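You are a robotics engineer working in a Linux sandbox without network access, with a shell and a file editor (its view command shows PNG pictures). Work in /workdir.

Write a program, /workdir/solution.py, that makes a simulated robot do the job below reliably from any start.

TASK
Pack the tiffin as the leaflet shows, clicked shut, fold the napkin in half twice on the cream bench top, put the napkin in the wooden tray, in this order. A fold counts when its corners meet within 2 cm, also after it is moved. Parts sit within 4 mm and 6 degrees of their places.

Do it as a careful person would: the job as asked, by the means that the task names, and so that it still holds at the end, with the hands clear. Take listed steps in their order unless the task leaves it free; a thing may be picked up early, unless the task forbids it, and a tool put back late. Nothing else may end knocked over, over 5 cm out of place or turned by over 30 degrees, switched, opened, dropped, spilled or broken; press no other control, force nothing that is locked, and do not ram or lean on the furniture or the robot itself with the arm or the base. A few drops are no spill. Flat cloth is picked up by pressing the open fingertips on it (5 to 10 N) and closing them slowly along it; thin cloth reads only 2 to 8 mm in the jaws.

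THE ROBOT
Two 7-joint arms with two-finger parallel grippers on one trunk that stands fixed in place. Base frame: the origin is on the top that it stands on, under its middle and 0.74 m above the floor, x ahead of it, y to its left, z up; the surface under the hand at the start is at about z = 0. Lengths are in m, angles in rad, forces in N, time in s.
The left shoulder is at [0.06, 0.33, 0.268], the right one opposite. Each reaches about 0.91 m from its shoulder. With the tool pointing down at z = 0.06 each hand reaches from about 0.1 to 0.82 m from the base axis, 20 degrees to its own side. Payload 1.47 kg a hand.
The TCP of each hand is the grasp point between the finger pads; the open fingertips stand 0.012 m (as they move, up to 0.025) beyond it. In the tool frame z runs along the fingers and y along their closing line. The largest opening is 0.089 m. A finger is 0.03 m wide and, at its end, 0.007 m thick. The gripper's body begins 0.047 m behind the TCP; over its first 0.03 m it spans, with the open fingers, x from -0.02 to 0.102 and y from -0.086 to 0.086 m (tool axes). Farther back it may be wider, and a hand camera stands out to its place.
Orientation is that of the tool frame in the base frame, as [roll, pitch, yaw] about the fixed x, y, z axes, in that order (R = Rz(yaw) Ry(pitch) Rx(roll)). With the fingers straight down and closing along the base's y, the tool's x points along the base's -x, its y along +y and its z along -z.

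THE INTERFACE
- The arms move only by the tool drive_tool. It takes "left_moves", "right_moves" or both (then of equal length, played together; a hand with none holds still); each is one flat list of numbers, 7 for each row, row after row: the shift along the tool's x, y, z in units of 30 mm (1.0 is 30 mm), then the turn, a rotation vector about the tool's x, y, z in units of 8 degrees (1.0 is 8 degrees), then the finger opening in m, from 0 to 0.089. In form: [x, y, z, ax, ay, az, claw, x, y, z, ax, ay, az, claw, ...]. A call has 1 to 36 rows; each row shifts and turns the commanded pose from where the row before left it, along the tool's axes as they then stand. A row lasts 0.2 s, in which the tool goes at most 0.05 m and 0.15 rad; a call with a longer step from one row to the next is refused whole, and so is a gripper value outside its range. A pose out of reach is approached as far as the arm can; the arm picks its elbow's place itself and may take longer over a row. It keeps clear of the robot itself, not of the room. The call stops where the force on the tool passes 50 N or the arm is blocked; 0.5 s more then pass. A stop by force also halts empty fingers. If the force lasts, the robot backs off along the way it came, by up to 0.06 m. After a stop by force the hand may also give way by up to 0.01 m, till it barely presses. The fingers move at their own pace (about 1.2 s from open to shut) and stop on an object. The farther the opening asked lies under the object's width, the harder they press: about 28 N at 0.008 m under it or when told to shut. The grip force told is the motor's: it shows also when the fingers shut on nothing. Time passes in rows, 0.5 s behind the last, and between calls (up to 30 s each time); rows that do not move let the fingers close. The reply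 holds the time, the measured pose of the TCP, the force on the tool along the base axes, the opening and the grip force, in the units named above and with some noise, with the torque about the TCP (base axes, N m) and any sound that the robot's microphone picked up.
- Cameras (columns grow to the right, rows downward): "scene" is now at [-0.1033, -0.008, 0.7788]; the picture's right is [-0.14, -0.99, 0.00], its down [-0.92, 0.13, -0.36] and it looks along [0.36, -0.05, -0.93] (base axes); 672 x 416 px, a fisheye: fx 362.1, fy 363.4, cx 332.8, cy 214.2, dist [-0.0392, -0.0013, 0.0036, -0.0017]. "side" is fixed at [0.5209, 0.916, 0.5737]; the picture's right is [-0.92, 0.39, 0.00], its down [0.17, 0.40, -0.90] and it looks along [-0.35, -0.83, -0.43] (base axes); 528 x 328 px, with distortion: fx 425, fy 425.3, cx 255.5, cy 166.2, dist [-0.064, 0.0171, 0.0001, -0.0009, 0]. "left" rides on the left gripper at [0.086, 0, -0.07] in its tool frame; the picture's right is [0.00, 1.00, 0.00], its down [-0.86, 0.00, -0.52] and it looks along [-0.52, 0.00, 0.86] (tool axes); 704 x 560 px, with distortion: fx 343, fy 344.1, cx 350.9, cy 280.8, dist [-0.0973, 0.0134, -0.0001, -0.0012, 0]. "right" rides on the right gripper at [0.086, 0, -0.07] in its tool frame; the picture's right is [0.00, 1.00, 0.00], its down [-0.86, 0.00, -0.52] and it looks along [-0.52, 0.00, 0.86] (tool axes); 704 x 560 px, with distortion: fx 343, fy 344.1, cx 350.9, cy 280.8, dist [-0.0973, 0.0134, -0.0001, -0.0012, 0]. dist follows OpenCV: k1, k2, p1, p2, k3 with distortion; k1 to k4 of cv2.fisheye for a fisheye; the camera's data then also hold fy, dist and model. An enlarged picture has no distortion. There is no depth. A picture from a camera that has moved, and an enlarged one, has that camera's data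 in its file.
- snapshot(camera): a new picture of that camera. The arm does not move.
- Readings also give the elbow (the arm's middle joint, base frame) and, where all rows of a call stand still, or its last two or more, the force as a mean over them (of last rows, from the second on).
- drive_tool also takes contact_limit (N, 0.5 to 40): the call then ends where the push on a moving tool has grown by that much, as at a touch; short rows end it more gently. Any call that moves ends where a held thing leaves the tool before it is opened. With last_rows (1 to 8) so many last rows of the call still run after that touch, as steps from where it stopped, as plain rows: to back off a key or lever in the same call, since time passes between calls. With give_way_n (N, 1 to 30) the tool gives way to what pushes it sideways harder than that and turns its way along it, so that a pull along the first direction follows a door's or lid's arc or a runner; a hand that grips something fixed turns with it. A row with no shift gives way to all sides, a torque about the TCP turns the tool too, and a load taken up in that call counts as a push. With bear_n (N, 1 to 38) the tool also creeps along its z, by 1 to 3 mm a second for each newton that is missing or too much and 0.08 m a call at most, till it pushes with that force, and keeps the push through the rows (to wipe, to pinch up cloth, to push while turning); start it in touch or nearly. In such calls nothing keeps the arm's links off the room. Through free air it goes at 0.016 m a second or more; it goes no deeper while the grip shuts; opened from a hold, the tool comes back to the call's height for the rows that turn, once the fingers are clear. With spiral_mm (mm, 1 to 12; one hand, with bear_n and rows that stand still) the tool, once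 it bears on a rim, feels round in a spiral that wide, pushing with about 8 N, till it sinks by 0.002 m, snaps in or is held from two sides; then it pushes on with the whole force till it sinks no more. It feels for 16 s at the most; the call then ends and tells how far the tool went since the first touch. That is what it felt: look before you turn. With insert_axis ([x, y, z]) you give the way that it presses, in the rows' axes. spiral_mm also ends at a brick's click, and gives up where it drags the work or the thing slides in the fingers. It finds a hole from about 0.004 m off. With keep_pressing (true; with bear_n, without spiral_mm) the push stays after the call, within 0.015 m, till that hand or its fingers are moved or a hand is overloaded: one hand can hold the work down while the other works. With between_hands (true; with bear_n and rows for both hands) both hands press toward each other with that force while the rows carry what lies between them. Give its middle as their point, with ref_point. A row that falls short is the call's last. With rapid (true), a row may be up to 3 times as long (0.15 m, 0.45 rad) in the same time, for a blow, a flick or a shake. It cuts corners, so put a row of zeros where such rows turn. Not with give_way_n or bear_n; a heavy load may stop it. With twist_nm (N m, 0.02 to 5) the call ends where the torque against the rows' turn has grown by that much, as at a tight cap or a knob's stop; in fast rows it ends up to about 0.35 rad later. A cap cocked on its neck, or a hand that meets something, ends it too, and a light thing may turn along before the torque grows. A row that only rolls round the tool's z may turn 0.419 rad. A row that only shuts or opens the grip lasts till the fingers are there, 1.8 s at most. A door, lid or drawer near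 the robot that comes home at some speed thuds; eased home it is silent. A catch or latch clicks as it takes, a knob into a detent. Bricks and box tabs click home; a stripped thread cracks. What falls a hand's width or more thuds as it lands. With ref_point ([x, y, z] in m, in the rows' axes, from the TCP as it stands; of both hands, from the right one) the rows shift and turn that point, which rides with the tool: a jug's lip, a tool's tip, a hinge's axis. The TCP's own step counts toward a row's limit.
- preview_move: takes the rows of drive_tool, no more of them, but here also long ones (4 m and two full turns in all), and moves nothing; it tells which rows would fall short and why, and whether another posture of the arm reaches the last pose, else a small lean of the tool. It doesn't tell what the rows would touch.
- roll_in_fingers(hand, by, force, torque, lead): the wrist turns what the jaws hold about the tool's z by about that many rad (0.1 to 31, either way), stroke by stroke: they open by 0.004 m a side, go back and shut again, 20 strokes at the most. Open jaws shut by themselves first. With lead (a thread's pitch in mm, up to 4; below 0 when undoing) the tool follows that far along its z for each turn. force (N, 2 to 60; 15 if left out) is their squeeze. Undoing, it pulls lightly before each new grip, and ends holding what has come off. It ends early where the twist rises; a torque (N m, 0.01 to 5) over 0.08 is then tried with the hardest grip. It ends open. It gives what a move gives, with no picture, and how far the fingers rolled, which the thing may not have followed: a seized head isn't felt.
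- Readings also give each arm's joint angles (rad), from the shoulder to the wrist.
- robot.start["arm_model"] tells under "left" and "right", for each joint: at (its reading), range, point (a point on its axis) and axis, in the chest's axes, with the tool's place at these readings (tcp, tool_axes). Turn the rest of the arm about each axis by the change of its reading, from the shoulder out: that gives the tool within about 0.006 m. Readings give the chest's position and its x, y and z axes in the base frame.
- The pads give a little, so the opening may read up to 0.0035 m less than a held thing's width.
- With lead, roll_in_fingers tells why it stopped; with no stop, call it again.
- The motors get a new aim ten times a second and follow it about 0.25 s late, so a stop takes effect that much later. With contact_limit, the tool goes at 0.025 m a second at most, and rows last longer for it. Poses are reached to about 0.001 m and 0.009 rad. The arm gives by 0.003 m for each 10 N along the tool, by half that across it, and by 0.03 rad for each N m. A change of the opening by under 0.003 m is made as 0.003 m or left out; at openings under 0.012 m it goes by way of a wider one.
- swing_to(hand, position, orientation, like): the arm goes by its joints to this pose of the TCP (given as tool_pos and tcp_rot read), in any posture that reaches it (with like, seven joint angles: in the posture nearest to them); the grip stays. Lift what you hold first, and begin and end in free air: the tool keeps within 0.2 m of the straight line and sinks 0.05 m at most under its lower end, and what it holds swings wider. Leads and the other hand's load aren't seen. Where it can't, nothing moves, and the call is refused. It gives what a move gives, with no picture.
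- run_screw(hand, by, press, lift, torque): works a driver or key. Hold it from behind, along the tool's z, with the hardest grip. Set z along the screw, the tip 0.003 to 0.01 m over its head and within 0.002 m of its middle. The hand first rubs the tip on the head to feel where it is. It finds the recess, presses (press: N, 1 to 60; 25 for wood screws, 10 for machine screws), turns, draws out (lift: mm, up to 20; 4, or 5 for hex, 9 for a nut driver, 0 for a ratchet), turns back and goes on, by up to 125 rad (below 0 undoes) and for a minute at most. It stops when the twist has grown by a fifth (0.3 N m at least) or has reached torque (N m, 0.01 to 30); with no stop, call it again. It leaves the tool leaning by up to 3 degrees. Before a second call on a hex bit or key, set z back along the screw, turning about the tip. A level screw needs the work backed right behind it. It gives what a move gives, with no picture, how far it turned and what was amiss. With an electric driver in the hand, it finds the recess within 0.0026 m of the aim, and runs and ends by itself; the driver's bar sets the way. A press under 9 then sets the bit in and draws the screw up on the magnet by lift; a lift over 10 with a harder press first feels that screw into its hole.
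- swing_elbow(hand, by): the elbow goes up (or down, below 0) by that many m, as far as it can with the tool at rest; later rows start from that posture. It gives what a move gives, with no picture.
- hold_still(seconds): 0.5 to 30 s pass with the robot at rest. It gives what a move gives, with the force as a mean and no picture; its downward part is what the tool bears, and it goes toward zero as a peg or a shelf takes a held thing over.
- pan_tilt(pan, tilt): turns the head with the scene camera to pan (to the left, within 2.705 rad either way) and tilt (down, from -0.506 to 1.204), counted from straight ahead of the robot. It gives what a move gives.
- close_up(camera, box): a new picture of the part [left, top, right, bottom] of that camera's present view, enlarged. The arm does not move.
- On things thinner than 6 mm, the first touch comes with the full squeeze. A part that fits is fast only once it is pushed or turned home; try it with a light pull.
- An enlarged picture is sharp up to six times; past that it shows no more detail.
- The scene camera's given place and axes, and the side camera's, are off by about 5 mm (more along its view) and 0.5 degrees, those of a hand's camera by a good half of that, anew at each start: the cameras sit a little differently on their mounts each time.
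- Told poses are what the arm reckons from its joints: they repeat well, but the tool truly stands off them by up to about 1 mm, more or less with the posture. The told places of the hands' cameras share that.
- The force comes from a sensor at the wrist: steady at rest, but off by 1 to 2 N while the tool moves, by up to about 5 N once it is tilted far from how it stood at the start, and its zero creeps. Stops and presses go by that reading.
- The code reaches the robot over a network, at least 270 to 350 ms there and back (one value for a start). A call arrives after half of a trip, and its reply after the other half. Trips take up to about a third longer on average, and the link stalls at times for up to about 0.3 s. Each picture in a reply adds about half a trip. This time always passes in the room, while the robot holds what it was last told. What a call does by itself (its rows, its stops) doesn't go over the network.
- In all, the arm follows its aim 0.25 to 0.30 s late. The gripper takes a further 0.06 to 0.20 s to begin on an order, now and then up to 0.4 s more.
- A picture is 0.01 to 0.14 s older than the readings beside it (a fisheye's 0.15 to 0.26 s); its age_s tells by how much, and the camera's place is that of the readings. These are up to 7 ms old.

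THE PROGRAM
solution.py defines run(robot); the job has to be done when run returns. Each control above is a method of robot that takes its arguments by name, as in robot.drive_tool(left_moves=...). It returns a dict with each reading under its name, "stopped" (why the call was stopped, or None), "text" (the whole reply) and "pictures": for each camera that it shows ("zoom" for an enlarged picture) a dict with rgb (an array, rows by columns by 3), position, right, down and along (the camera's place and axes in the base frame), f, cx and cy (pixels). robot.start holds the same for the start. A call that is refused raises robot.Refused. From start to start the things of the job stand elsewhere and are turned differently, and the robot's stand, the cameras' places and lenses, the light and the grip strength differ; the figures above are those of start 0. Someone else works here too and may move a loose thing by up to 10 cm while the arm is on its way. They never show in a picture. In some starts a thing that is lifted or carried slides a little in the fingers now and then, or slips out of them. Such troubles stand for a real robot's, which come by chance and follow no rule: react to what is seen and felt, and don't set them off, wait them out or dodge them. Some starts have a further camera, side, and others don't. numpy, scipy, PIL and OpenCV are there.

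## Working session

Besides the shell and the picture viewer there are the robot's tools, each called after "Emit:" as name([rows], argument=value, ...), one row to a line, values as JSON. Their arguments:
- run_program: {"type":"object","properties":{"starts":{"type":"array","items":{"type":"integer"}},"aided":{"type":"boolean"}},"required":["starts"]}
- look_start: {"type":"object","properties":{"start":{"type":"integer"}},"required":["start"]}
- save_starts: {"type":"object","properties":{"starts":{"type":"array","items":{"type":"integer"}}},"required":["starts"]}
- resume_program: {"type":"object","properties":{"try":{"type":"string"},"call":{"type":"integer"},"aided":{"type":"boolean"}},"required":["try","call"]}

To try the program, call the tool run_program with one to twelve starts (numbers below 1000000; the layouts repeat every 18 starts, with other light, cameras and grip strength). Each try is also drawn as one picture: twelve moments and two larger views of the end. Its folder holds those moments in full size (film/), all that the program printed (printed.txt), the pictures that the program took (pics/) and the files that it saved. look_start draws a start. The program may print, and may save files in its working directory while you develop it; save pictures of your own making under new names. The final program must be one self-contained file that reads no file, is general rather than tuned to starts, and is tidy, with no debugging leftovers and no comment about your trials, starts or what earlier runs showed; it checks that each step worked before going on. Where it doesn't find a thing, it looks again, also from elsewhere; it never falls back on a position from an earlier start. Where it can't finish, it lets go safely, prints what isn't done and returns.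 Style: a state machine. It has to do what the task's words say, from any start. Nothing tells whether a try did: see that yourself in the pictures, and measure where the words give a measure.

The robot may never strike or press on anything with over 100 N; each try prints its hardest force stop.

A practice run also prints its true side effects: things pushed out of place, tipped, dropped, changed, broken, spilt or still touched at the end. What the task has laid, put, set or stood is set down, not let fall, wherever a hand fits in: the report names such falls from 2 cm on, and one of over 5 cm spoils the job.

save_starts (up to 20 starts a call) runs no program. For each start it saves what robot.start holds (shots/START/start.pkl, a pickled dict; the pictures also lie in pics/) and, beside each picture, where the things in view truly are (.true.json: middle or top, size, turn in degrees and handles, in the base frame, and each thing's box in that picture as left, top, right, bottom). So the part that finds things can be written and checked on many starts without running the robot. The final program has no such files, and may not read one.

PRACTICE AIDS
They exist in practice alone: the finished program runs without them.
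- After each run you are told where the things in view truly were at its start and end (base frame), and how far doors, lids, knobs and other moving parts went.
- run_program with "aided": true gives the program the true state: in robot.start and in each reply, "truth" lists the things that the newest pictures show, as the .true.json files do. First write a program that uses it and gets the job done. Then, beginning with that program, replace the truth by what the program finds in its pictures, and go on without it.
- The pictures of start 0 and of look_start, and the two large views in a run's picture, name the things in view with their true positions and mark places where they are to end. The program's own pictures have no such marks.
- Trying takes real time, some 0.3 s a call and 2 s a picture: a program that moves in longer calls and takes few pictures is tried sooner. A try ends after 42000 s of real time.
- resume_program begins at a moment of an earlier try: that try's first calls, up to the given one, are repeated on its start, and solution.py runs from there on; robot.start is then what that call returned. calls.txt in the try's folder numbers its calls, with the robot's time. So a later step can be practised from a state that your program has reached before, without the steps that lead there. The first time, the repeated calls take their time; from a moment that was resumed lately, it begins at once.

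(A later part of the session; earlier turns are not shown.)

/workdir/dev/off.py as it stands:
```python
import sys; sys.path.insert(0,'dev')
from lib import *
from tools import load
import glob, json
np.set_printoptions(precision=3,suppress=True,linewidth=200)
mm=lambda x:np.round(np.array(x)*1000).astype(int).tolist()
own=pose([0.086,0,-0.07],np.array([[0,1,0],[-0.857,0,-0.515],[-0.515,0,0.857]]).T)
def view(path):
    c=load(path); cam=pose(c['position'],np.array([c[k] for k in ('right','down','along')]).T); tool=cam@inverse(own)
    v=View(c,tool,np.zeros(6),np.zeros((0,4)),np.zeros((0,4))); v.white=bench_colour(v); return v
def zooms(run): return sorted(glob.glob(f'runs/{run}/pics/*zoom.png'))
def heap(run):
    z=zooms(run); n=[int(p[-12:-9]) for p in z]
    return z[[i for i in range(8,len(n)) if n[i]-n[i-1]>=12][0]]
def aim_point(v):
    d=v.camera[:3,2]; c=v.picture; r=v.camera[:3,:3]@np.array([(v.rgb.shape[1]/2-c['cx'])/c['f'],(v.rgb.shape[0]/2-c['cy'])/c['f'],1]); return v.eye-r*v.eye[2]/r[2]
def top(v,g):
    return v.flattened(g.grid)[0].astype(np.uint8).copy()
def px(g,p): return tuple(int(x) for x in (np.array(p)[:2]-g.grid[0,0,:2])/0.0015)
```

```bash
cd /workdir && cat src/30_move.py src/35_eyes.py
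```

```text
# ------------------------------------------------------------------ moving

OPEN = 0.089
CAMERA = np.array([0.086, 0.0, -0.07])
CAMERA_PITCH = 31 * DEG
GIVE = np.array([0.00015, 0.00015, 0.0003])    # of the arm, for each newton
SPRAWL = 0.00012    # how far each newton of a downward push drives the tool away from the shoulder
POSTURES = (0, 0), (1, 0), (-1, 0), (0, 1), (0, -1)
REST = {name: shift((0.42, y, 0.56)) @ pointing(0, 30 * DEG) for name, y in (('left', 0.44), ('right', -0.335))}

# Bodies are filled with balls: rows of x, y, z and radius.
NOBODY = np.array([[0, 0, 9.0, 0]])
MAST = np.array([[0, 0, 0.03, 0.055], [0, 0, 0.08, 0.04], [0.055, 0, 0.085, 0.03]]
                + [[-0.22 * (z - 0.08), 0, z, 0.025] for z in np.arange(0.12, 0.7, 0.04)])
PALM = np.array([[0, y, -0.071, 0.024] for y in (-0.03, 0, 0.03)]
                + [[0, y, -0.1, 0.03] for y in (-0.023, 0.023)]
                + [[0, y, -0.132, 0.036] for y in (-0.015, 0.015)]
                + [[0.088, 0, -0.073, 0.021], [0.058, 0, -0.1, 0.013], [-0.045, 0, -0.1, 0.018],
                   [-0.045, 0, -0.125, 0.018], [0, 0, -0.17, 0.043], [0, 0, -0.21, 0.046], [0, 0, -0.255, 0.05]])
KNUCKLES = np.array([[0, y, -0.06, 0.016] for y in (-0.072, 0.072)])


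def hand_balls(width):
    tip, half = finger_length(width), width / 2
    finger = [[x, half + 0.0035, tip - 0.0035, 0.0035] for x in (-0.006, 0.006)]
    finger += [[x, half + 0.005, tip - back, 0.005] for x in (-0.01, 0, 0.01) for back in (0.014, 0.024)]
    finger += [[x, half + 0.007, tip - 0.038, 0.008] for x in (-0.008, 0.008)]
    finger += [[0, half + 0.012, tip - 0.058, 0.015], [0, 0.8 * half + 0.03, tip - 0.07, 0.014],
               [0, 0.6 * half + 0.046, tip - 0.082, 0.014]]
    return np.vstack([finger, np.array(finger) * [1, -1, 1, 1], PALM])


def balls_at(centres, radii):
    return np.concatenate([centres, np.broadcast_to(radii, centres.shape[:-1])[..., None]], -1)


def moved_balls(frame, balls):
    return balls_at(apply(frame, balls[:, :3]), balls[:, 3])


def joined(*bodies):
    return np.concatenate(bodies, -2)


def ball_gap(first, second):
    a, b = first[..., :3], second[..., :3]
    squares = norm(a)[..., None] ** 2 + norm(b)[..., None, :] ** 2 - 2 * a @ b.swapaxes(-1, -2)
    return (np.sqrt(abs(squares)) - first[..., 3:] - second[..., None, :, 3]).min((-1, -2))


def in_pieces(ways, step, angle):
    """Ways, which are lists of poses, cut alike into short, straight pieces."""
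    ways = [np.broadcast_arrays(*way) for way in ways]
    fine = [[way[0]] for way in ways]
    for goals in list(zip(*ways))[1:]:
        starts = [way[-1] for way in fine]
        count = max(max(apart(a, b).max() / step, norm(spin_of(inverse(a) @ b)).max() / angle)
                    for a, b in zip(starts, goals))
        for way, start, goal in zip(fine, starts, goals):
            way += [blend(start, goal, share) for share in np.linspace(0, 1, int(count) + 2)[1:]]
    return fine


def choices(*values):
    """Every combination of the values, as one flat array for each of them."""
    return [some.ravel() for some in np.meshgrid(*values, indexing='ij')]


def best_of(gaps, merits, complaint):
    """The number of the choice with the most merit among those that have clearance."""
    if not (gaps > 0).any():
        raise Setback(complaint)
    return np.where(gaps > 0, merits, -np.inf).argmax()


def outside(aside, above):
    """The distance from a body's side and top taken together, below 0 inside it."""
    return np.hypot(np.maximum(aside, 0), np.maximum(above, 0)) + np.minimum(np.maximum(aside, above), 0)


def local(frame, points):
    return np.moveaxis(apply(inverse(frame), points), -1, 0)


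def as_moves(rows):
    """Each arm's rows of (pose, opening) in the robot's own form."""
    moves = {}
    for arm, some in rows.items():
        goals = np.array([arm.aim] + [goal for goal, _ in some])
        steps = inverse(goals[:-1]) @ goals[1:]
        moves[arm.name + '_moves'] = np.c_[place_of(steps) / 0.03, spin_of(steps) / (8 * DEG),
                                           [opening for _, opening in some]]
    return moves


def tube(top, outer, inner=-1, height=9):
    """An upright tube by the middle of its top, its radii and its height."""
    return *top, outer, inner, top[2] - height


class Room:
    """What the arms must keep clear of: the bench, upright tubes, the tray, the leaflet and the walls."""

    def __init__(self):
        self.tubes = {'stands': [tube((0, 0, 0.012), 0.056), tube((0.06, 0.33, 0.012), 0.065),
                                 tube((0.06, -0.33, 0.012), 0.065)]}
        self.leaflet = self.tray = self.board = None
        self.front, self.right = 0.62, -0.44

    def gaps(self, points, ignore=()):
        gaps = [self.front - points[..., 0], points[..., 1] - self.right]
        for x, y, top, outer, inner, foot in sum((self.tubes[name] for name in self.tubes if name not in ignore), []):
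            away, z = np.hypot(points[..., 0] - x, points[..., 1] - y), points[..., 2]
            gaps.append(outside(np.maximum(away - outer, inner - away), np.maximum(z - top, foot - z)))
        if self.tray is not None and 'tray' not in ignore:
            x, y, z = local(self.tray, points)
            beyond = outside(abs(x) - TRAY_HALF, abs(y) - TRAY_HALF)
            gaps.append(outside(np.maximum(beyond, -beyond - TRAY_WALL), z - TRAY_TOP))
        if self.leaflet is not None:
            x, y, z = local(self.leaflet, points)
            before = z * np.sin(LEAFLET_LEAN) - x * np.cos(LEAFLET_LEAN)
            gaps.append(np.max([before, abs(y) - LEAFLET_HALF, z - LEAFLET_TOP], axis=0))
        return np.min(gaps, axis=0)

    def gap(self, balls, ignore=()):
        over_bench = np.where(balls[..., 3] < 0.012, 1.0, balls[..., 2] - BOARD_TOP)
        return (np.minimum(self.gaps(balls[..., :3], ignore), over_bench) - balls[..., 3]).min(-1)

    def off_board(self, balls):
        """Whether all these balls keep out of the board."""
        x, y, z = local(self.board, balls[..., :3])
        beside = outside(abs(x) - BOARD_HALF[0], abs(y) - BOARD_HALF[1]) > balls[..., 3] + 0.002
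        return (beside | (z > BOARD_TOP + balls[..., 3] - 0.001)).all(-1)

    def on_ground(self, point):
        """The point set down on the board or on the bench."""
        on_board = self.board is not None and (abs(local(self.board, point)[:2]) < BOARD_HALF).all()
        return vector(point[0], point[1], BOARD_TOP * on_board)

    def free_top(self, points, ignore=()):
        """How far points on the bench lie from everything that stands on it."""
        gaps = [self.gaps(points * [1, 1, 0], ignore)]
        for name, frame, half in (('tray', self.tray, (TRAY_HALF, TRAY_HALF)), ('board', self.board, BOARD_HALF)):
            if frame is not None and name not in ignore:
                x, y, _ = local(frame, points)
                gaps.append(outside(abs(x) - half[0], abs(y) - half[1]))
        return np.min(gaps, axis=0)


class Arm:
    """One arm: its kinematics, its newest readings and the pose that it was last told."""

    def __init__(self, name, start):
        model, chest = start['arm_model'][name], np.array(start['chest position'])
        self.name = name
        self.at, self.limits = np.array(model['at']), np.array(model['range']) + [0.1, -0.1]
        self.pivots, self.axes = np.array(model['point']) + chest, unit(np.array(model['axis']))
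        self.tool = pose(model['tcp'] + chest, Rotation.from_matrix(np.array(model['tool_axes']).T).as_matrix())
        self.shoulder, self.sense = self.pivots[0], np.sign(self.axes[0, 2])
        self.read(start)
        self.aim, self.opening = self.pose, min(self.width, OPEN)
        self.load = np.zeros((0, 4))

    def read(self, reply):
        value = {key[len(self.name) + 1:]: reply[key] for key in reply if key.startswith(self.name + '_')}
        self.pose = pose(value['tool_pos'], Rotation.from_euler('xyz', value['tcp_rot']).as_matrix())
        self.joints, self.force = np.array(value['joint angles']), np.array(value['force'])
        self.width, self.torque = value['grip_width'], np.array(value['torque'])

    def chain(self, joints):
        """The tool pose, and a point and the direction of each joint's axis."""
        turns = turn(self.axes, joints - self.at)
        turns[..., :3, 3] = self.pivots - np.einsum('...ij,...j', turns[..., :3, :3], self.pivots)
        for i in range(1, 7):
            turns[..., i, :, :] = turns[..., i - 1, :, :] @ turns[..., i, :, :]
        pivots, axes = (np.einsum('...ij,...j', turns[..., :3, :3], some) for some in (self.pivots, self.axes))
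        return turns[..., 6, :, :] @ self.tool, pivots + place_of(turns), axes

    def solve(self, goals, seeds):
        """Joint angles near the seeds for a row of goals, and which of them reach their goal."""
        joints, missed, busy = seeds.copy(), np.ones(len(seeds)), np.arange(len(seeds))
        for _ in range(30):
            tool, pivots, axes = self.chain(joints[busy])
            error = np.c_[place_of(goals[busy]) - place_of(tool), 0.3 * spin_of(goals[busy] @ inverse(tool))]
            effects = np.concatenate([np.cross(axes, place_of(tool)[:, None] - pivots), 0.3 * axes], -1)
            weights = np.linalg.solve(effects.swapaxes(1, 2) @ effects + 1e-4 * np.eye(6), error[..., None])
            step = (effects @ weights)[..., 0]
            size, missed[busy] = abs(step).max(1), norm(error)
            joints[busy] = np.clip(joints[busy] + step / np.maximum(1, 2 * size[:, None]), *self.limits.T)
            busy = busy[size > 0.004]
            if not len(busy):
                break
        return joints, missed < 0.002

    def seeds(self, goals, swing=0, twist=0):
        """Rough joint angles for a row of goals, with the elbow swung aside or the wrist twisted over."""
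        wrists = apply(goals, -0.2 * Z) - self.shoulder
        near = (norm(wrists[:, :2]) < 0.27)[:, None]
        if twist:
            seeds = np.where(near, [0, 0, 0, 2.6, 2.6 * twist, -0.5, 0], [0, 0.3, 0, 2.0, 2.8 * twist, -1.1, 0])
        else:
            seeds = np.where(near, [0, -0.5, 0.9 * swing, 2.6, 0, 1.1, 0], [0, 0, 0.6 * swing, 2.0, 0, 1.1, 0])
        seeds[:, 0] = self.sense * heading(wrists) - seeds[:, 2]
        seeds[:, 6] = np.clip(self.sense * yaw_of(inverse(self.chain(seeds)[0]) @ goals), -2.8, 2.8)
        return seeds

    def leeway(self, joints):
        """How far the arm is from a joint's limit and from being stretched straight, as a clearance."""
        spare = np.minimum(joints - self.limits[:, 0], self.limits[:, 1] - joints).min(-1)
        return 0.003 + 0.1 * np.minimum(spare, 0.5 * np.maximum(joints[..., 3] - 0.55, 0))

    def balls(self, joints, width):
        """Balls for the column, the upper arm, the forearm, the open knuckles, and the hand with its load."""
        tool, pivots, axes = self.chain(joints)
        (shoulder, bend, elbow, wrist), axes = np.moveaxis(pivots, -2, 0)[1:5], np.moveaxis(axes, -2, 0)
        forward, inward = axes[4] * np.sign((axes[4] * (wrist - elbow)).sum(-1, keepdims=True)), self.sense * axes[1]
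        column = [shoulder * [1, 1, 0] + z * Z for z in (0.03, 0.08, 0.13, 0.18, 0.23)]
        column += [shoulder + side * inward for side in (-0.04, 0, 0.05, 0.095)]
        upper = [shoulder + share * (bend - shoulder) + side * inward
                 for share, side in ((0.2, 0.095), (0.4, 0.07), (0.5, 0), (0.7, 0), (0.9, 0))]
        upper += [elbow + side * axes[3] for side in (-0.035, 0.035)]
        fore = [wrist - back * forward for back in (0.14, 0.2, 0.26)]
        fore += [wrist - back * forward + side * axes[5] for back in (0, 0.07) for side in (-0.035, 0.035)]
        return (balls_at(np.stack(column, -2), 0.051), balls_at(np.stack(upper, -2), [0.052] * 5 + [0.06] * 2),
                balls_at(np.stack(fore, -2), 0.05), moved_balls(tool, KNUCKLES),
                moved_balls(tool, np.vstack([hand_balls(width), self.load])))

    def body(self, joints=None, width=None):
        return joined(*(self.balls(self.joints, self.width) if joints is None else self.balls(joints, width)))


class Mover:
    """Plans and makes the moves of both arms."""

    def __init__(self, robot):
        self.robot = robot
        self.arms = self.left, self.right = Arm('left', robot.start), Arm('right', robot.start)
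        self.room = Room()
        self.resting = {arm: self.plan(arm, [REST[arm.name]], OPEN, partner=NOBODY)[1][0] for arm in self.arms}
        self.room.right = min(self.room.right, self.right.body()[:, 1].min() - 0.08)
        self.heard = ''

    def call(self, control, **arguments):
        try:
            reply = getattr(self.robot, control)(**arguments)
        except self.robot.Refused as refusal:
            raise Setback(f'{control} was refused: {refusal}') from None
        for arm in self.arms:
            if arm.name + '_tool_pos' in reply:
                arm.read(reply)
        self.heard += ' '.join(line for line in reply['text'].splitlines() if line.startswith('heard'))
        return reply

    def other(self, arm):
        return self.right if arm is self.left else self.left

    def gap(self, arm, joints, width, ignore, partner):
        """The least clearance of the arm in these postures; its hand may come closer than its links."""
        column, upper, fore, knuckles, hand = arm.balls(joints, width)
        links, wide = joined(upper, fore), joined(knuckles, hand)
        return np.min([self.room.gap(hand, ignore), self.room.gap(links) - 0.01,
                       ball_gap(wide, joined(column, upper)) - 0.02, ball_gap(wide, MAST) - 0.012,
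                       ball_gap(links, MAST) - 0.015, ball_gap(fore, column) + 0.01,
                       ball_gap(joined(column, links, wide), partner) - 0.02], axis=0)

    def trace(self, arm, way, width, ignore=(), partner=None, posture=None):
        """Follows a way whose poses are rows of choices. Gives each choice's clearance and joint angles."""
        way = np.array([goals if goals.ndim == 3 else goals[None] for goals in way])
        partner = self.other(arm).body() if partner is None else partner
        partner = np.broadcast_to(partner, way.shape[:2] + partner.shape[-2:])
        best, traces = np.full(way.shape[1], -1.0), np.zeros(way.shape[:2] + (7,))
        cramped = (norm(apply(way, -0.2 * Z)[..., :2] - arm.shoulder[:2]) < 0.25).any(0)
        for swing, twist in POSTURES[:5 if posture is None else 1]:
            gaps, joints = np.where((best < 0.015) & (cramped | (not twist)), 1.0, -1.0), np.zeros_like(traces)
            joints[-1] = arm.seeds(way[0], swing, twist) if posture is None else posture
            for i, goals in enumerate(way):
                live = gaps > np.maximum(best, 0)
                if not live.any():
                    break
                joints[i, live], reached = arm.solve(goals[live], joints[i - 1, live])
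                found = np.where(reached, self.gap(arm, joints[i, live], width, ignore, partner[i, live]), -1)
                gaps[live] = np.min([gaps[live], found, arm.leeway(joints[i, live])], axis=0)
            better = gaps > np.where(best > 0, best + 0.003 + 0.005 * abs(twist), 0)
            best[better], traces[:, better] = gaps[better], joints[:, better]
        return best, traces

    def plan(self, arm, way, width, ignore=(), partner=None, posture=None):
        """For each choice of way: its clearance, below 0 where there is none, and the posture to begin in."""
        gaps, traces = self.trace(arm, in_pieces([way], 0.08, 0.5)[0], width, ignore, partner, posture)
        return gaps, traces[0]

    def plan_both(self, ways, width, ignore=()):
        """The same for both arms moving side by side."""
        left_way, right_way = map(np.array, in_pieces(ways, 0.1, 0.6))
        gaps, left = self.trace(self.left, left_way, width, ignore, NOBODY)
        live, right = gaps > 0, np.zeros_like(left)
        both, right[:, live] = self.trace(self.right, right_way[:, live], width, ignore,
                                          self.left.body(left[:, live], width))
        gaps[live] = np.minimum(gaps[live], both)
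        return gaps, np.stack([left[0], right[0]], 1)

    def choose(self, ways, width, merits, ignore=(), clearance=0.0, favour=0.05):
        """The arm that can go all these ways while the other rests, its best choice and the posture to begin in."""
        plans = [[self.plan(arm, way, width, ignore, other.body(self.resting[other], OPEN)) for way in ways]
                 for arm, other in zip(self.arms, self.arms[::-1])]
        gaps = np.array([np.min([gaps for gaps, _ in some], axis=0) for some in plans]) - clearance
        if not (gaps > 0).any():
            return None
        strain = np.array([sum(abs(postures[:, 4]) for _, postures in some) for some in plans])
        merits = merits + np.minimum(gaps, 0.015) - 0.003 * strain + [[favour], [0]]
        which, best = divmod(np.where(gaps > 0, merits, -np.inf).argmax(), gaps.shape[1])
        return self.arms[which], best, plans[which][0][1][best]

    def rows(self, rows, **options):
        """Plays rows of (pose, opening) for one arm or both. Tells whether a touch ended them."""
        moves = as_moves(rows)
        stopped = None
        for first in range(0, len(next(iter(moves.values()))), 36):
            part = {key: some[first:first + 36].ravel().tolist() for key, some in moves.items()}
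            stopped = self.call('drive_tool', **part, **options)['stopped']
            for arm, some in rows.items():
                arm.aim, arm.opening = some[:first + 36][-1]
            if stopped:
                break
        missed = any(apart(arm.pose, arm.aim) > 0.014 + 0.0005 * norm(arm.force) for arm in rows)
        for arm in rows:
            if stopped or 'bear_n' in options or apart(arm.pose, arm.aim) > 0.003 + 0.001 * norm(arm.force):
                arm.aim = shift(-0.0003 * arm.force) @ arm.pose
        return self.judge(stopped, missed and 'bear_n' not in options, options)

    @staticmethod
    def judge(stopped, missed, options=()):
        if stopped and 'left the tool' in stopped:
            raise Slipped('it slipped out of the fingers')
        if stopped and ('spiral_mm' in options or 'contact_limit' in options and 'force' in stopped):
            return True
        if stopped or missed:
            raise FellShort(f'a move fell short ({stopped or "out of reach"})')
        return False

    def drive(self, ways, step=0.035, **options):
        """Moves one arm or both in straight lines through their goals, side by side."""
        fine = in_pieces([[arm.aim, *way] for arm, way in ways.items()], step, 0.12)
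        return self.rows({arm: [(goal, arm.opening) for goal in way[1:]] for arm, way in zip(ways, fine)}, **options)

    def go(self, arm, *goals, **options):
        return self.drive({arm: goals}, **options)

    def lift(self, arm, height, **options):
        return self.go(arm, raised(arm.aim, height), **options)

    def feel(self, arm, goal, force=4, step=0.002):
        """Creeps to the goal. Tells whether the hand touched something on the way."""
        return self.go(arm, goal, step=step, contact_limit=force)

    def push(self, arm):
        """Pushes straight down, ever harder till something clicks, and eases off. Tells whether it clicked."""
        self.heard, start = '', arm.pose
        inward = unit((arm.shoulder - place_of(start)) * [1, 1, 0])
        for wanted in (6, 13, 20, 27, 33, 38, 42, 44, 44):
            more = wanted - arm.force[2]
            step = (arm.force * GIVE + place_of(start) - place_of(arm.pose)) * [1, 1, 0] + more * (SPRAWL * inward - GIVE * Z)
            self.rows({arm: [(shift(step) @ arm.aim, arm.opening)] * 2})
            self.note('push', wanted, np.round(arm.force, 1), np.round(1000 * (place_of(arm.pose) - place_of(start)), 1), self.heard)
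            if self.heard or arm.pose[2, 3] < start[2, 3] - 0.012:
                break
        with suppress(Slipped):
            self.rows({arm: [(blend(arm.aim, start, share), arm.opening) for share in (0.3, 0.6, 1, 1)]})
        return bool(self.heard)

    def line_up(self, arm, goal):
        """Takes out what the tool still stands aside of the goal."""
        for _ in range(3):
            aside = (place_of(goal) - place_of(arm.pose))[:2]
            if norm(aside) > 0.0006:
                self.rows({arm: [(shift(0.8 * aside) @ arm.aim, arm.opening)] * 3})

    def grip(self, arm, opening):
        if opening != arm.opening:
            self.rows({arm: [(arm.aim, opening)] * 2})

    def swing(self, arm, goal, joints, splits=2):
        """Moves by the joints, in halves if the whole is refused. Tells whether the robot agreed to it."""
        angles = Rotation.from_matrix(goal[:3, :3]).as_euler('xyz')
        try:
            reply = self.call('swing_to', hand=arm.name, position=goal[:3, 3].tolist(),
                              orientation=angles.tolist(), like=joints.tolist())
        except Setback:
            half = (arm.joints + joints) / 2
            return splits > 0 and all(self.swing(arm, *stop, splits - 1)
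                                      for stop in ((arm.chain(half)[0], half), (goal, joints)))
        missed = apart(arm.pose, goal) > 0.01
        arm.aim = arm.pose if missed or reply['stopped'] else goal
        self.judge(reply['stopped'], missed)
        return True

    def swing_stops(self, arm, first, last, margin, ignore):
        """The postures that split a swing into pieces that keep near their lines; None if it isn't clear."""
        count = int(abs(last - first).max() / 0.07) + 3
        way = np.linspace(first, last, count)
        gaps, ramp = self.gap(arm, way, arm.opening, ignore, self.other(arm).body()), 0.002 * np.arange(count) - 0.004
        ends = np.minimum(gaps[[0, -1]], 0)
        if (gaps < np.minimum(np.minimum(ends[0] + ramp, ends[1] + ramp[::-1]), margin))[1:-1].any():
            return None
        tools = place_of(arm.chain(way)[0])
        bulge = norm(np.cross(tools - tools[0], unit(tools[-1] - tools[0]))).max()
        sag = min(tools[0, 2], tools[-1, 2]) - tools[:, 2].min()
        return list(np.linspace(first, last, int(max(bulge / 0.12, sag / 0.03)) + 2)[1:])

    def routes(self, arm, goal, joints, ignore, ceiling):
        """Clear ways to the goal, the plainest first: how far to rise, the postures to swing to, how far to sink."""
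        heights, partner = np.array([0, 0.05, 0.1, 0.16, 0.24]), self.other(arm).body()
        ends = []
        for frame, posture in ((arm.pose, arm.joints), (goal, joints)):
            postures, reached = arm.solve(raised(frame, heights), np.tile(posture, (5, 1)))
            clear = reached & (self.gap(arm, postures, arm.opening, ignore, partner) > -0.005)
            clear = (clear & (frame[2, 3] + heights < ceiling)) | (heights == 0)
            ends.append(list(zip(heights, postures[np.logical_and.accumulate(clear)])))
        pairs = sorted(product(*ends), key=lambda pair: pair[0][0] + pair[1][0])
        detours = np.random.default_rng(0).normal(size=(40, 7)) * np.linspace(0.15, 0.7, 40)[:, None]
        for margin, asides in ((0.02, [None]), (0.01, [None]), (0.01, detours), (0.002, [None])):
            for aside, ((rise, first), (drop, last)) in product(asides, pairs[::1 if len(asides) == 1 else 4]):
                vias = [] if aside is None else [np.clip((first + last) / 2 + aside, *arm.limits.T)]
                legs = [self.swing_stops(arm, a, b, margin, ignore) for a, b in zip([first] + vias, vias + [last])]
                if None not in legs:
                    yield rise, sum(legs, []), drop

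    def travel(self, arm, goal, joints=None, ignore=()):
        """Swings to the goal through free air, by another way where one is refused."""
        if joints is None:
            (gap,), (joints,) = self.plan(arm, [goal], arm.opening, ignore)
            if gap <= 0:
                raise Setback('a pose is out of reach')
        ceiling = max(arm.pose[2, 3], goal[2, 3]) + 0.25
        for tried in range(6):
            route = next(islice(self.routes(arm, goal, joints, ignore, ceiling), tried * tried, None), None)
            if route is None:
                break
            rise, postures, drop = route
            goals = [arm.chain(posture)[0] for posture in postures[:-1]] + [raised(goal, drop)]
            with suppress(FellShort):
                if rise:
                    self.lift(arm, rise)
                if all(self.swing(arm, *stop) for stop in zip(goals, postures)):
                    return self.go(arm, goal) if drop else None
        if self.plan(arm, [arm.aim, goal], arm.opening, ignore, posture=arm.joints)[0][0] <= 0:
            raise Setback('there is no clear way for the arm')
        return self.go(arm, goal)

    def rest(self, arm):
        if apart(arm.pose, REST[arm.name]) > 0.01:
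            self.travel(arm, REST[arm.name], self.resting[arm])


def viewing(point, yaw, distance, lean):
    """The tool pose whose camera stands on the yaw side of the point and looks at it, leaning so far."""
    eye = upright(point, yaw) @ shift(vector(distance * np.sin(lean), 0, distance * np.cos(lean)))
    return eye @ pointing(0, CAMERA_PITCH - lean - 13 * DEG) @ shift(-CAMERA)

def bench_colour(view):
    """The colour of the brighter, nearly colourless half of the picture."""
    colours = view.rgb[::4, ::4].reshape(-1, 3).astype(float)
    colours = colours[colours.min(1) > 0.6 * colours.max(1)]
    return np.median(colours[colours.sum(1) >= np.median(colours.sum(1))], axis=0)


class Eyes:
    """Takes pictures, and knows how each camera sits on its mount and tints what it sees."""

    def __init__(self, mover):
        self.mover = mover
        self.mounts = {name: np.zeros(6) for name in ('left', 'right', 'scene')}
        self.whites = {}
        self.plain = {name: self.view(name, mover.robot.start['pictures'][name]) for name in ('left', 'right')}

    def carrier(self, camera):
        return {'left': self.mover.left.pose, 'right': self.mover.right.pose, 'scene': np.eye(4)}[camera]

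    def view(self, camera, picture):
        arms = self.mover.left, self.mover.right
        cover = [MAST[:3]] + [arm.body()[:-len(arm.load) or None] for arm in arms]
        load = np.vstack([moved_balls(arm.pose, arm.load) for arm in arms])
        view = View(picture, self.carrier(camera), self.mounts[camera], np.vstack(cover), load)
        view.white = self.whites.setdefault(camera, bench_colour(view))
        return view

    def look(self, camera):
        self.plain[camera] = self.view(camera, self.mover.call('snapshot', camera=camera)['pictures'][camera])
        return self.plain[camera]

    def close_up(self, camera, point, radius):
        """An enlarged picture of the ball around this point."""
        plain = self.plain[camera]
        point = apply(plain.carrier @ inverse(self.carrier(camera)), point)
        size = np.array(plain.rgb.shape[1::-1])
        half = np.clip(radius * plain.scale(point), 45, size.min() / 2 - 1)
        middle = np.clip(plain.project(point), half, size - half)
        box = [int(value) for value in (*(middle - half), *(middle + half))]
        return self.view(camera, self.mover.call('close_up', camera=camera, box=box)['pictures']['zoom'])

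    def aim(self, arm, point, distance=0.3, lean=10 * DEG, yaw=None):
        """Brings the hand's camera over the point, and the other arm out of the way."""
        self.mover.rest(self.mover.other(arm))
        yaw = yaw_of(arm.pose) if yaw is None else yaw
        farther, aside = choices((0, 0.06, 0.12), np.arange(-180, 180, 20) * DEG)
        goals = viewing(point, yaw + aside, distance + farther, lean)
        gaps, postures = self.mover.plan(arm, [goals], arm.opening)
        ranked = np.argsort(0.01 * abs(aside) + 0.2 * farther - np.minimum(gaps, 0.02))
        for best in ranked[gaps[ranked] > 0][:12:3]:
            with suppress(Setback):
                return self.mover.travel(arm, goals[best], postures[best])
        raise Setback('the camera cannot get there')

    def look_at(self, arm, point, radius, *manner, **more):
        self.aim(arm, point, *manner, **more)
        return self.close_up(arm.name, point, radius)
```

```bash
cd /workdir && ls runs/125_start51/pics | head -80 | tr '\n' ' '; grep -h "^[0-9]* room" runs/125_start*/log.txt | tr '\n' ';'; grep -h -A3 " lean " runs/125_start*/log.txt | grep sight | tr '\n' ';'; cat src/45_gingham.py; cat dev/t67.py dev/mont.py
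```

```text
000_left.json 000_left.png 000_right.json 000_right.png 000_scene.json 000_scene.png 000_side.json 000_side.png 008_scene.json 008_scene.png 009_left.json 009_left.png 010_right.json 010_right.png 013_zoom.json 013_zoom.png 015_zoom.json 015_zoom.png 020_zoom.json 020_zoom.png 024_zoom.json 024_zoom.png 027_zoom.json 027_zoom.png 029_zoom.json 029_zoom.png 034_zoom.json 034_zoom.png 037_zoom.json 037_zoom.png 039_zoom.json 039_zoom.png 056_zoom.json 056_zoom.png 064_zoom.json 064_zoom.png 065_zoom.json 065_zoom.png 086_zoom.json 086_zoom.png 097_zoom.json 097_zoom.png 098_zoom.json 098_zoom.png 115_zoom.json 115_zoom.png 116_scene.json 116_scene.png 117_scene.json 117_scene.png 118_scene.json 118_scene.png 123_zoom.json 123_zoom.png 124_zoom.json 124_zoom.png 131_zoom.json 131_zoom.png 152_zoom.json 152_zoom.png 153_scene.json 153_scene.png 156_zoom.json 156_zoom.png 170_zoom.json 170_zoom.png 171_scene.json 171_scene.png 186_zoom.json 186_zoom.png 187_scene.json 187_scene.png 198_zoom.json 198_zoom.png 200_scene.json 200_scene.png 141 room 0 47 0;154 room 3 47 0;157 room 1 46 0;159 room 17 53 1;157 room -8 40 0;158 room 0 47 0;114 room -3 40 0;138 room 4 51 1;142 room 9 56 1;149 room 4 51 1;111 room -5 32 1;166 room 7 52 1;186 sight 0.87 [1, 1];186 sight 0.52 [-1, 1];282 sight 0.84 [0, -2];282 sight 0.89 [1, 2];190 sight 0.84 [0, 0];190 sight 0.8 [-1, 0];281 sight 0.87 [-1, -1];281 sight 0.88 [0, 2];199 sight 0.82 [0, 0];199 sight 0.56 [-1, -1];296 sight 0.88 [0, 1];296 sight 0.85 [1, 1];178 sight 0.87 [1, -2];178 sight 0.63 [-3, 0];278 sight 0.87 [1, 0];278 sight 0.85 [0, 3];214 sight 0.8 [2, -2];214 sight 0.78 [-1, -1];313 sight 0.86 [1, -3];313 sight 0.89 [-1, 2];195 sight 0.82 [1, 0];195 sight 0.56 [0, 0];290 sight 0.88 [2, 1];290 sight 0.9 [2, 2];280 sight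 0.84 [2, -2];280 sight 0.89 [0, 1];160 sight 0.82 [2, -2];160 sight 0.49 [-2, 0];262 sight 0.83 [0, -2];262 sight 0.89 [1, 1];163 sight 0.88 [4, 0];163 sight 0.71 [-2, -1];265 sight 0.88 [4, 2];265 sight 0.88 [-1, 1];167 sight 0.79 [3, -1];167 sight 0.53 [-2, 1];259 sight 0.89 [0, -3];259 sight 0.92 [1, 4];129 sight 0.83 [1, 0];129 sight 0.42 [-2, -1];246 sight 0.84 [0, -3];246 sight 0.89 [-1, -2];194 sight 0.85 [0, 1];194 sight 0.6 [-2, 1];306 sight 0.85 [-1, -1];306 sight 0.91 [3, 4];

# ------------------------------------------------------- seeing the napkin

SIDE = 0.30
PERIOD, STRIPE = 0.0311, 0.0105
FIRST_STRIPE = {'red': 0.0, 'white': 0.0202}
HEMS = list(product(FIRST_STRIPE, repeat=2))
MIDWAY = (0.115, 0.001), (0.001, 0.115)    # squares halfway along the edges that run off a hem's two corners


def disc(size):
    return cv2.getStructuringElement(cv2.MORPH_ELLIPSE, (size, size))


def stripes_in(image, white):
    """1 on narrow bands that are redder than what lies around them, else 0, whatever the shade."""
    red, green, blue = np.moveaxis(np.log(cv2.GaussianBlur(image, (0, 0), 0.7) / white + 0.08), -1, 0)
    redness = np.maximum(red - green - np.maximum(green - blue, 0), -0.05).astype(np.float32)
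    ground = cv2.morphologyEx(cv2.GaussianBlur(redness, (0, 0), 1.5), cv2.MORPH_OPEN, disc(19))
    return np.clip((redness - cv2.blur(np.minimum(ground, 0.06), (9, 9)) - 0.045) / 0.06, 0, 1)


def on_stripe(distance, hem):
    return abs((distance - FIRST_STRIPE[hem] + PERIOD / 2) % PERIOD - PERIOD / 2) < STRIPE / 2


def corner_pattern(x, y, hems, size=0.062, margin=0.034, outside=0.25):
    """The napkin's corner, lying in the quarter of positive x and y: stripes 1, white and bench below 0."""
    near = (x < size) & (y < size) & (x > -margin) & (y > -margin)
    cloth = np.where(on_stripe(x, hems[0]) | on_stripe(y, hems[1]), 1.0, -1.0)
    return near * np.where((x > 0) & (y > 0), cloth, -outside)


@dataclass
class Corner:
    """A corner of the napkin: its hems run along the pose's x and y; hems tells the colour of each."""
    pose: np.ndarray
    hems: tuple
    score: float

    def opposite(self):
        """The corner across the napkin from this one."""
        hems = tuple('red' if hem == 'white' else 'white' for hem in self.hems)
        return Corner(self.pose @ upright((SIDE, SIDE), np.pi), hems, 0)

    def precedes(self, other):
        """Whether the other one can be the next corner along this one's y."""
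        x, y, _ = local(self.pose, place_of(other.pose))
        askew = wrap(yaw_of(other.pose) - yaw_of(self.pose) + np.pi / 2)
        return (self.hems[0] == other.hems[1] and self.hems[1] != other.hems[0]
                and y > 0.1 and np.hypot(x, y) < SIDE + 0.015 and abs(askew) < 1.6)


class Gingham:
    """The napkin's stripes as seen from above."""

    def __init__(self, view, centre, reach, height=0.002):
        self.grid = level_grid(centre - reach, centre + reach, height, 0.0015)
        image, seen = view.flattened(self.grid)
        self.values, self.seen = (stripes_in(image, view.white) * seen).astype(np.float32), seen.astype(np.float32)

    def at(self, points, image=None):
        image = self.values if image is None else image
        return sample(image, (points[..., :2] - self.grid[0, 0, :2]) / 0.0015)

    def mask(self):
        stripes = cv2.morphologyEx((self.values > 0.5).astype(np.uint8), cv2.MORPH_OPEN, np.ones((2, 2)))
        filled = cv2.morphologyEx(stripes, cv2.MORPH_CLOSE, disc(21))
        _, labels, stats, _ = cv2.connectedComponentsWithStats(filled)
        return labels == 1 + stats[1:, cv2.CC_STAT_AREA].argmax() if len(stats) > 1 else filled > 0

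    def cloth(self):
        """The points that the napkin covers."""
        return self.grid[self.mask()]

    def rim(self, depth):
        """Points all round the napkin, so far inside its outline."""
        inner = cv2.distanceTransform(self.mask().astype(np.uint8), cv2.DIST_L2, 5) * 0.0015 > depth
        pixels = np.vstack(cv2.findContours(inner.astype(np.uint8), cv2.RETR_EXTERNAL, cv2.CHAIN_APPROX_NONE)[0])
        return self.grid[pixels[::6, 0, 1], pixels[::6, 0, 0]] * [1, 1, 0]

    def box(self, frame):
        """The smallest rectangle around the napkin, turned about like this frame: its pose and its size."""
        cloth = self.cloth()
        if len(cloth) < 3000:
            raise Setback('the napkin is not to be seen')
        frames = frame @ turn(Z, np.arange(-30, 30.1, 0.5) * DEG)
        ends = np.quantile(apply(inverse(frames), cloth[::3])[..., :2], (0.002, 0.998), axis=1)
        best = (ends[1] - ends[0]).prod(1).argmin()
        middle = apply(frames[best], vector(*ends[:, best].mean(0)))
        return upright((*middle[:2], cloth[0, 2]), yaw_of(frames[best])), ends[1, best] - ends[0, best]

    def slide(self, frame, own, weights, reach, swing):
        """The pose near this one at which the weighted points gather the most, and that sum."""
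        shifts = level_grid((-reach, -reach), (reach * 1.01, reach * 1.01), 0, reach / 3).reshape(-1, 1, 3)
        frames = frame @ turn(Z, np.linspace(-swing, swing, 7))
        scores = self.at(apply(frames, own)[:, None] + shifts) @ weights
        turned, shifted = np.unravel_index(scores.argmax(), scores.shape)
        return shift(shifts[shifted, 0]) @ frames[turned], scores.max()

    def settle(self, frame, hems):
        """The corner that fits best near this pose. Its score is 1 for a flat corner on a bare top."""
        own = level_grid((-0.034, -0.034), (0.062, 0.062), 0, 0.0013).reshape(-1, 3)
        weights, seen = corner_pattern(own[:, 0], own[:, 1], hems), self.at(apply(frame, own), self.seen) > 0.5
        parts = [seen & part for part in (weights == 1, weights == -1, (own[:, :2] < -0.003).any(1))]
        weights = sum(factor * part / max(part.sum(), 600) for factor, part in zip((1, -1, -2), parts))
        frame, score = self.slide(frame, own, weights, 0.003, 4 * DEG)
        return Corner(frame, hems, score)

    def face(self, frame, hems, origin=(0.001, 0.001), reach=0.014):
        """The top layer's corner near this pose, by a square of its stripes alone; scored by the least flat patch."""
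        own = level_grid(origin, np.add(origin, 0.055), 0, 0.0013).reshape(-1, 3)
        signs = corner_pattern(own[:, 0], own[:, 1], hems, size=1)
        own = own - own.mean(0)
        frame = frame @ shift(np.add(origin, 0.0275))
        for reach, swing in ((reach, 12 * DEG), (0.004, 3 * DEG), (0.0015, 1 * DEG)):
            frame = self.slide(frame, own, signs - signs.mean(), reach, swing)[0]
        values, patches = self.at(apply(frame, own)), (own[:, :2] > 0) @ [1, 2]
        score = min(values[(patches == i) & (signs > 0)].mean() - values[(patches == i) & (signs < 0)].mean()
                    for i in range(4))
        return Corner(frame @ shift(-np.add(origin, 0.0275)), hems, score)

    def overhang(self, corner):
        """How far the lower layers stand out beyond the two hems of this corner."""
        x, y, _ = local(corner.pose, self.cloth())
        return np.array([-np.sort(np.r_[one[abs(other - 0.025) < 0.04], [0.05] * 8])[7] for one, other in ((x, y), (y, x))])

    def pairs(self):
        """The corners that can be the two ends of a hem."""
        return [(first, second) for first, second in product(self.corners, repeat=2) if first.precedes(second)]

    @cached_property
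    def corners(self):
        """The corners that lie flat and free, the clearest first."""
        found = [self.settle(frame, hems) for hems in HEMS
                 for _, frame in find_pattern(self.values, self.grid, partial(corner_pattern, hems=hems), 0.088,
                                              np.arange(0, 360, 6) * DEG, count=5)]
        kept = []
        for corner in sorted(found, key=lambda corner: -corner.score):
            if corner.score > 0.65 and all(apart(corner.pose, other.pose) > 0.05 for other in kept):
                kept.append(corner)
        return kept
# top views: t67.py out path:x,y,z,yaw ...
import sys; sys.path.insert(0,'dev')
from off import *
out=[]
for a in sys.argv[2:]:
    p,r=a.split(':'); x,y,z,yaw=map(float,r.split(',')); v=view(p)
    g=apply(upright((x,y,z),yaw*DEG),level_grid((-.1,-.1),(.1,.1),0,.0003)); out.append(v.flattened(g)[0].astype(np.uint8))
cv2.imwrite(sys.argv[1],np.clip(np.hstack(out)[...,::-1]*1.4,0,255).astype(np.uint8))
import sys,cv2,numpy as np,glob
# usage: mont.py out cols size [rot] files...
out=sys.argv[1]; cols=int(sys.argv[2]); size=int(sys.argv[3]); fs=sys.argv[4:]
rot=False
if fs[0]=='rot': rot=True; fs=fs[1:]
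ims=[]
for f in fs:
    i=cv2.imread(f)
    if rot: i=i[::-1,::-1].copy()
    k=size/max(i.shape[:2]); i=cv2.resize(i,None,fx=k,fy=k,interpolation=cv2.INTER_AREA if k<1 else cv2.INTER_CUBIC)
    cv2.putText(i,f.split('/')[-1][:-4],(3,14),0,0.5,(0,255,0),1)
    ims.append(i)
H=max(i.shape[0] for i in ims); W=max(i.shape[1] for i in ims)
ims=[cv2.copyMakeBorder(i,0,H-i.shape[0],0,W-i.shape[1],0) for i in ims]
while len(ims)%cols: ims.append(np.zeros_like(ims[0]))
cv2.imwrite(out,np.vstack([np.hstack(ims[r:r+cols]) for r in range(0,len(ims),cols)]))
```

```bash
cd /workdir && P=runs/125_start51/pics; python3 dev/mont.py v/m.png 3 460 $P/056_zoom.png $P/086_zoom.png $P/115_zoom.png $P/156_zoom.png runs/125_start44/pics/$(ls runs/125_start44/pics | grep zoom.png | tail -1) runs/125_start43/pics/$(ls runs/125_start43/pics | grep zoom.png | tail -1)
```

```text
(no output)
```

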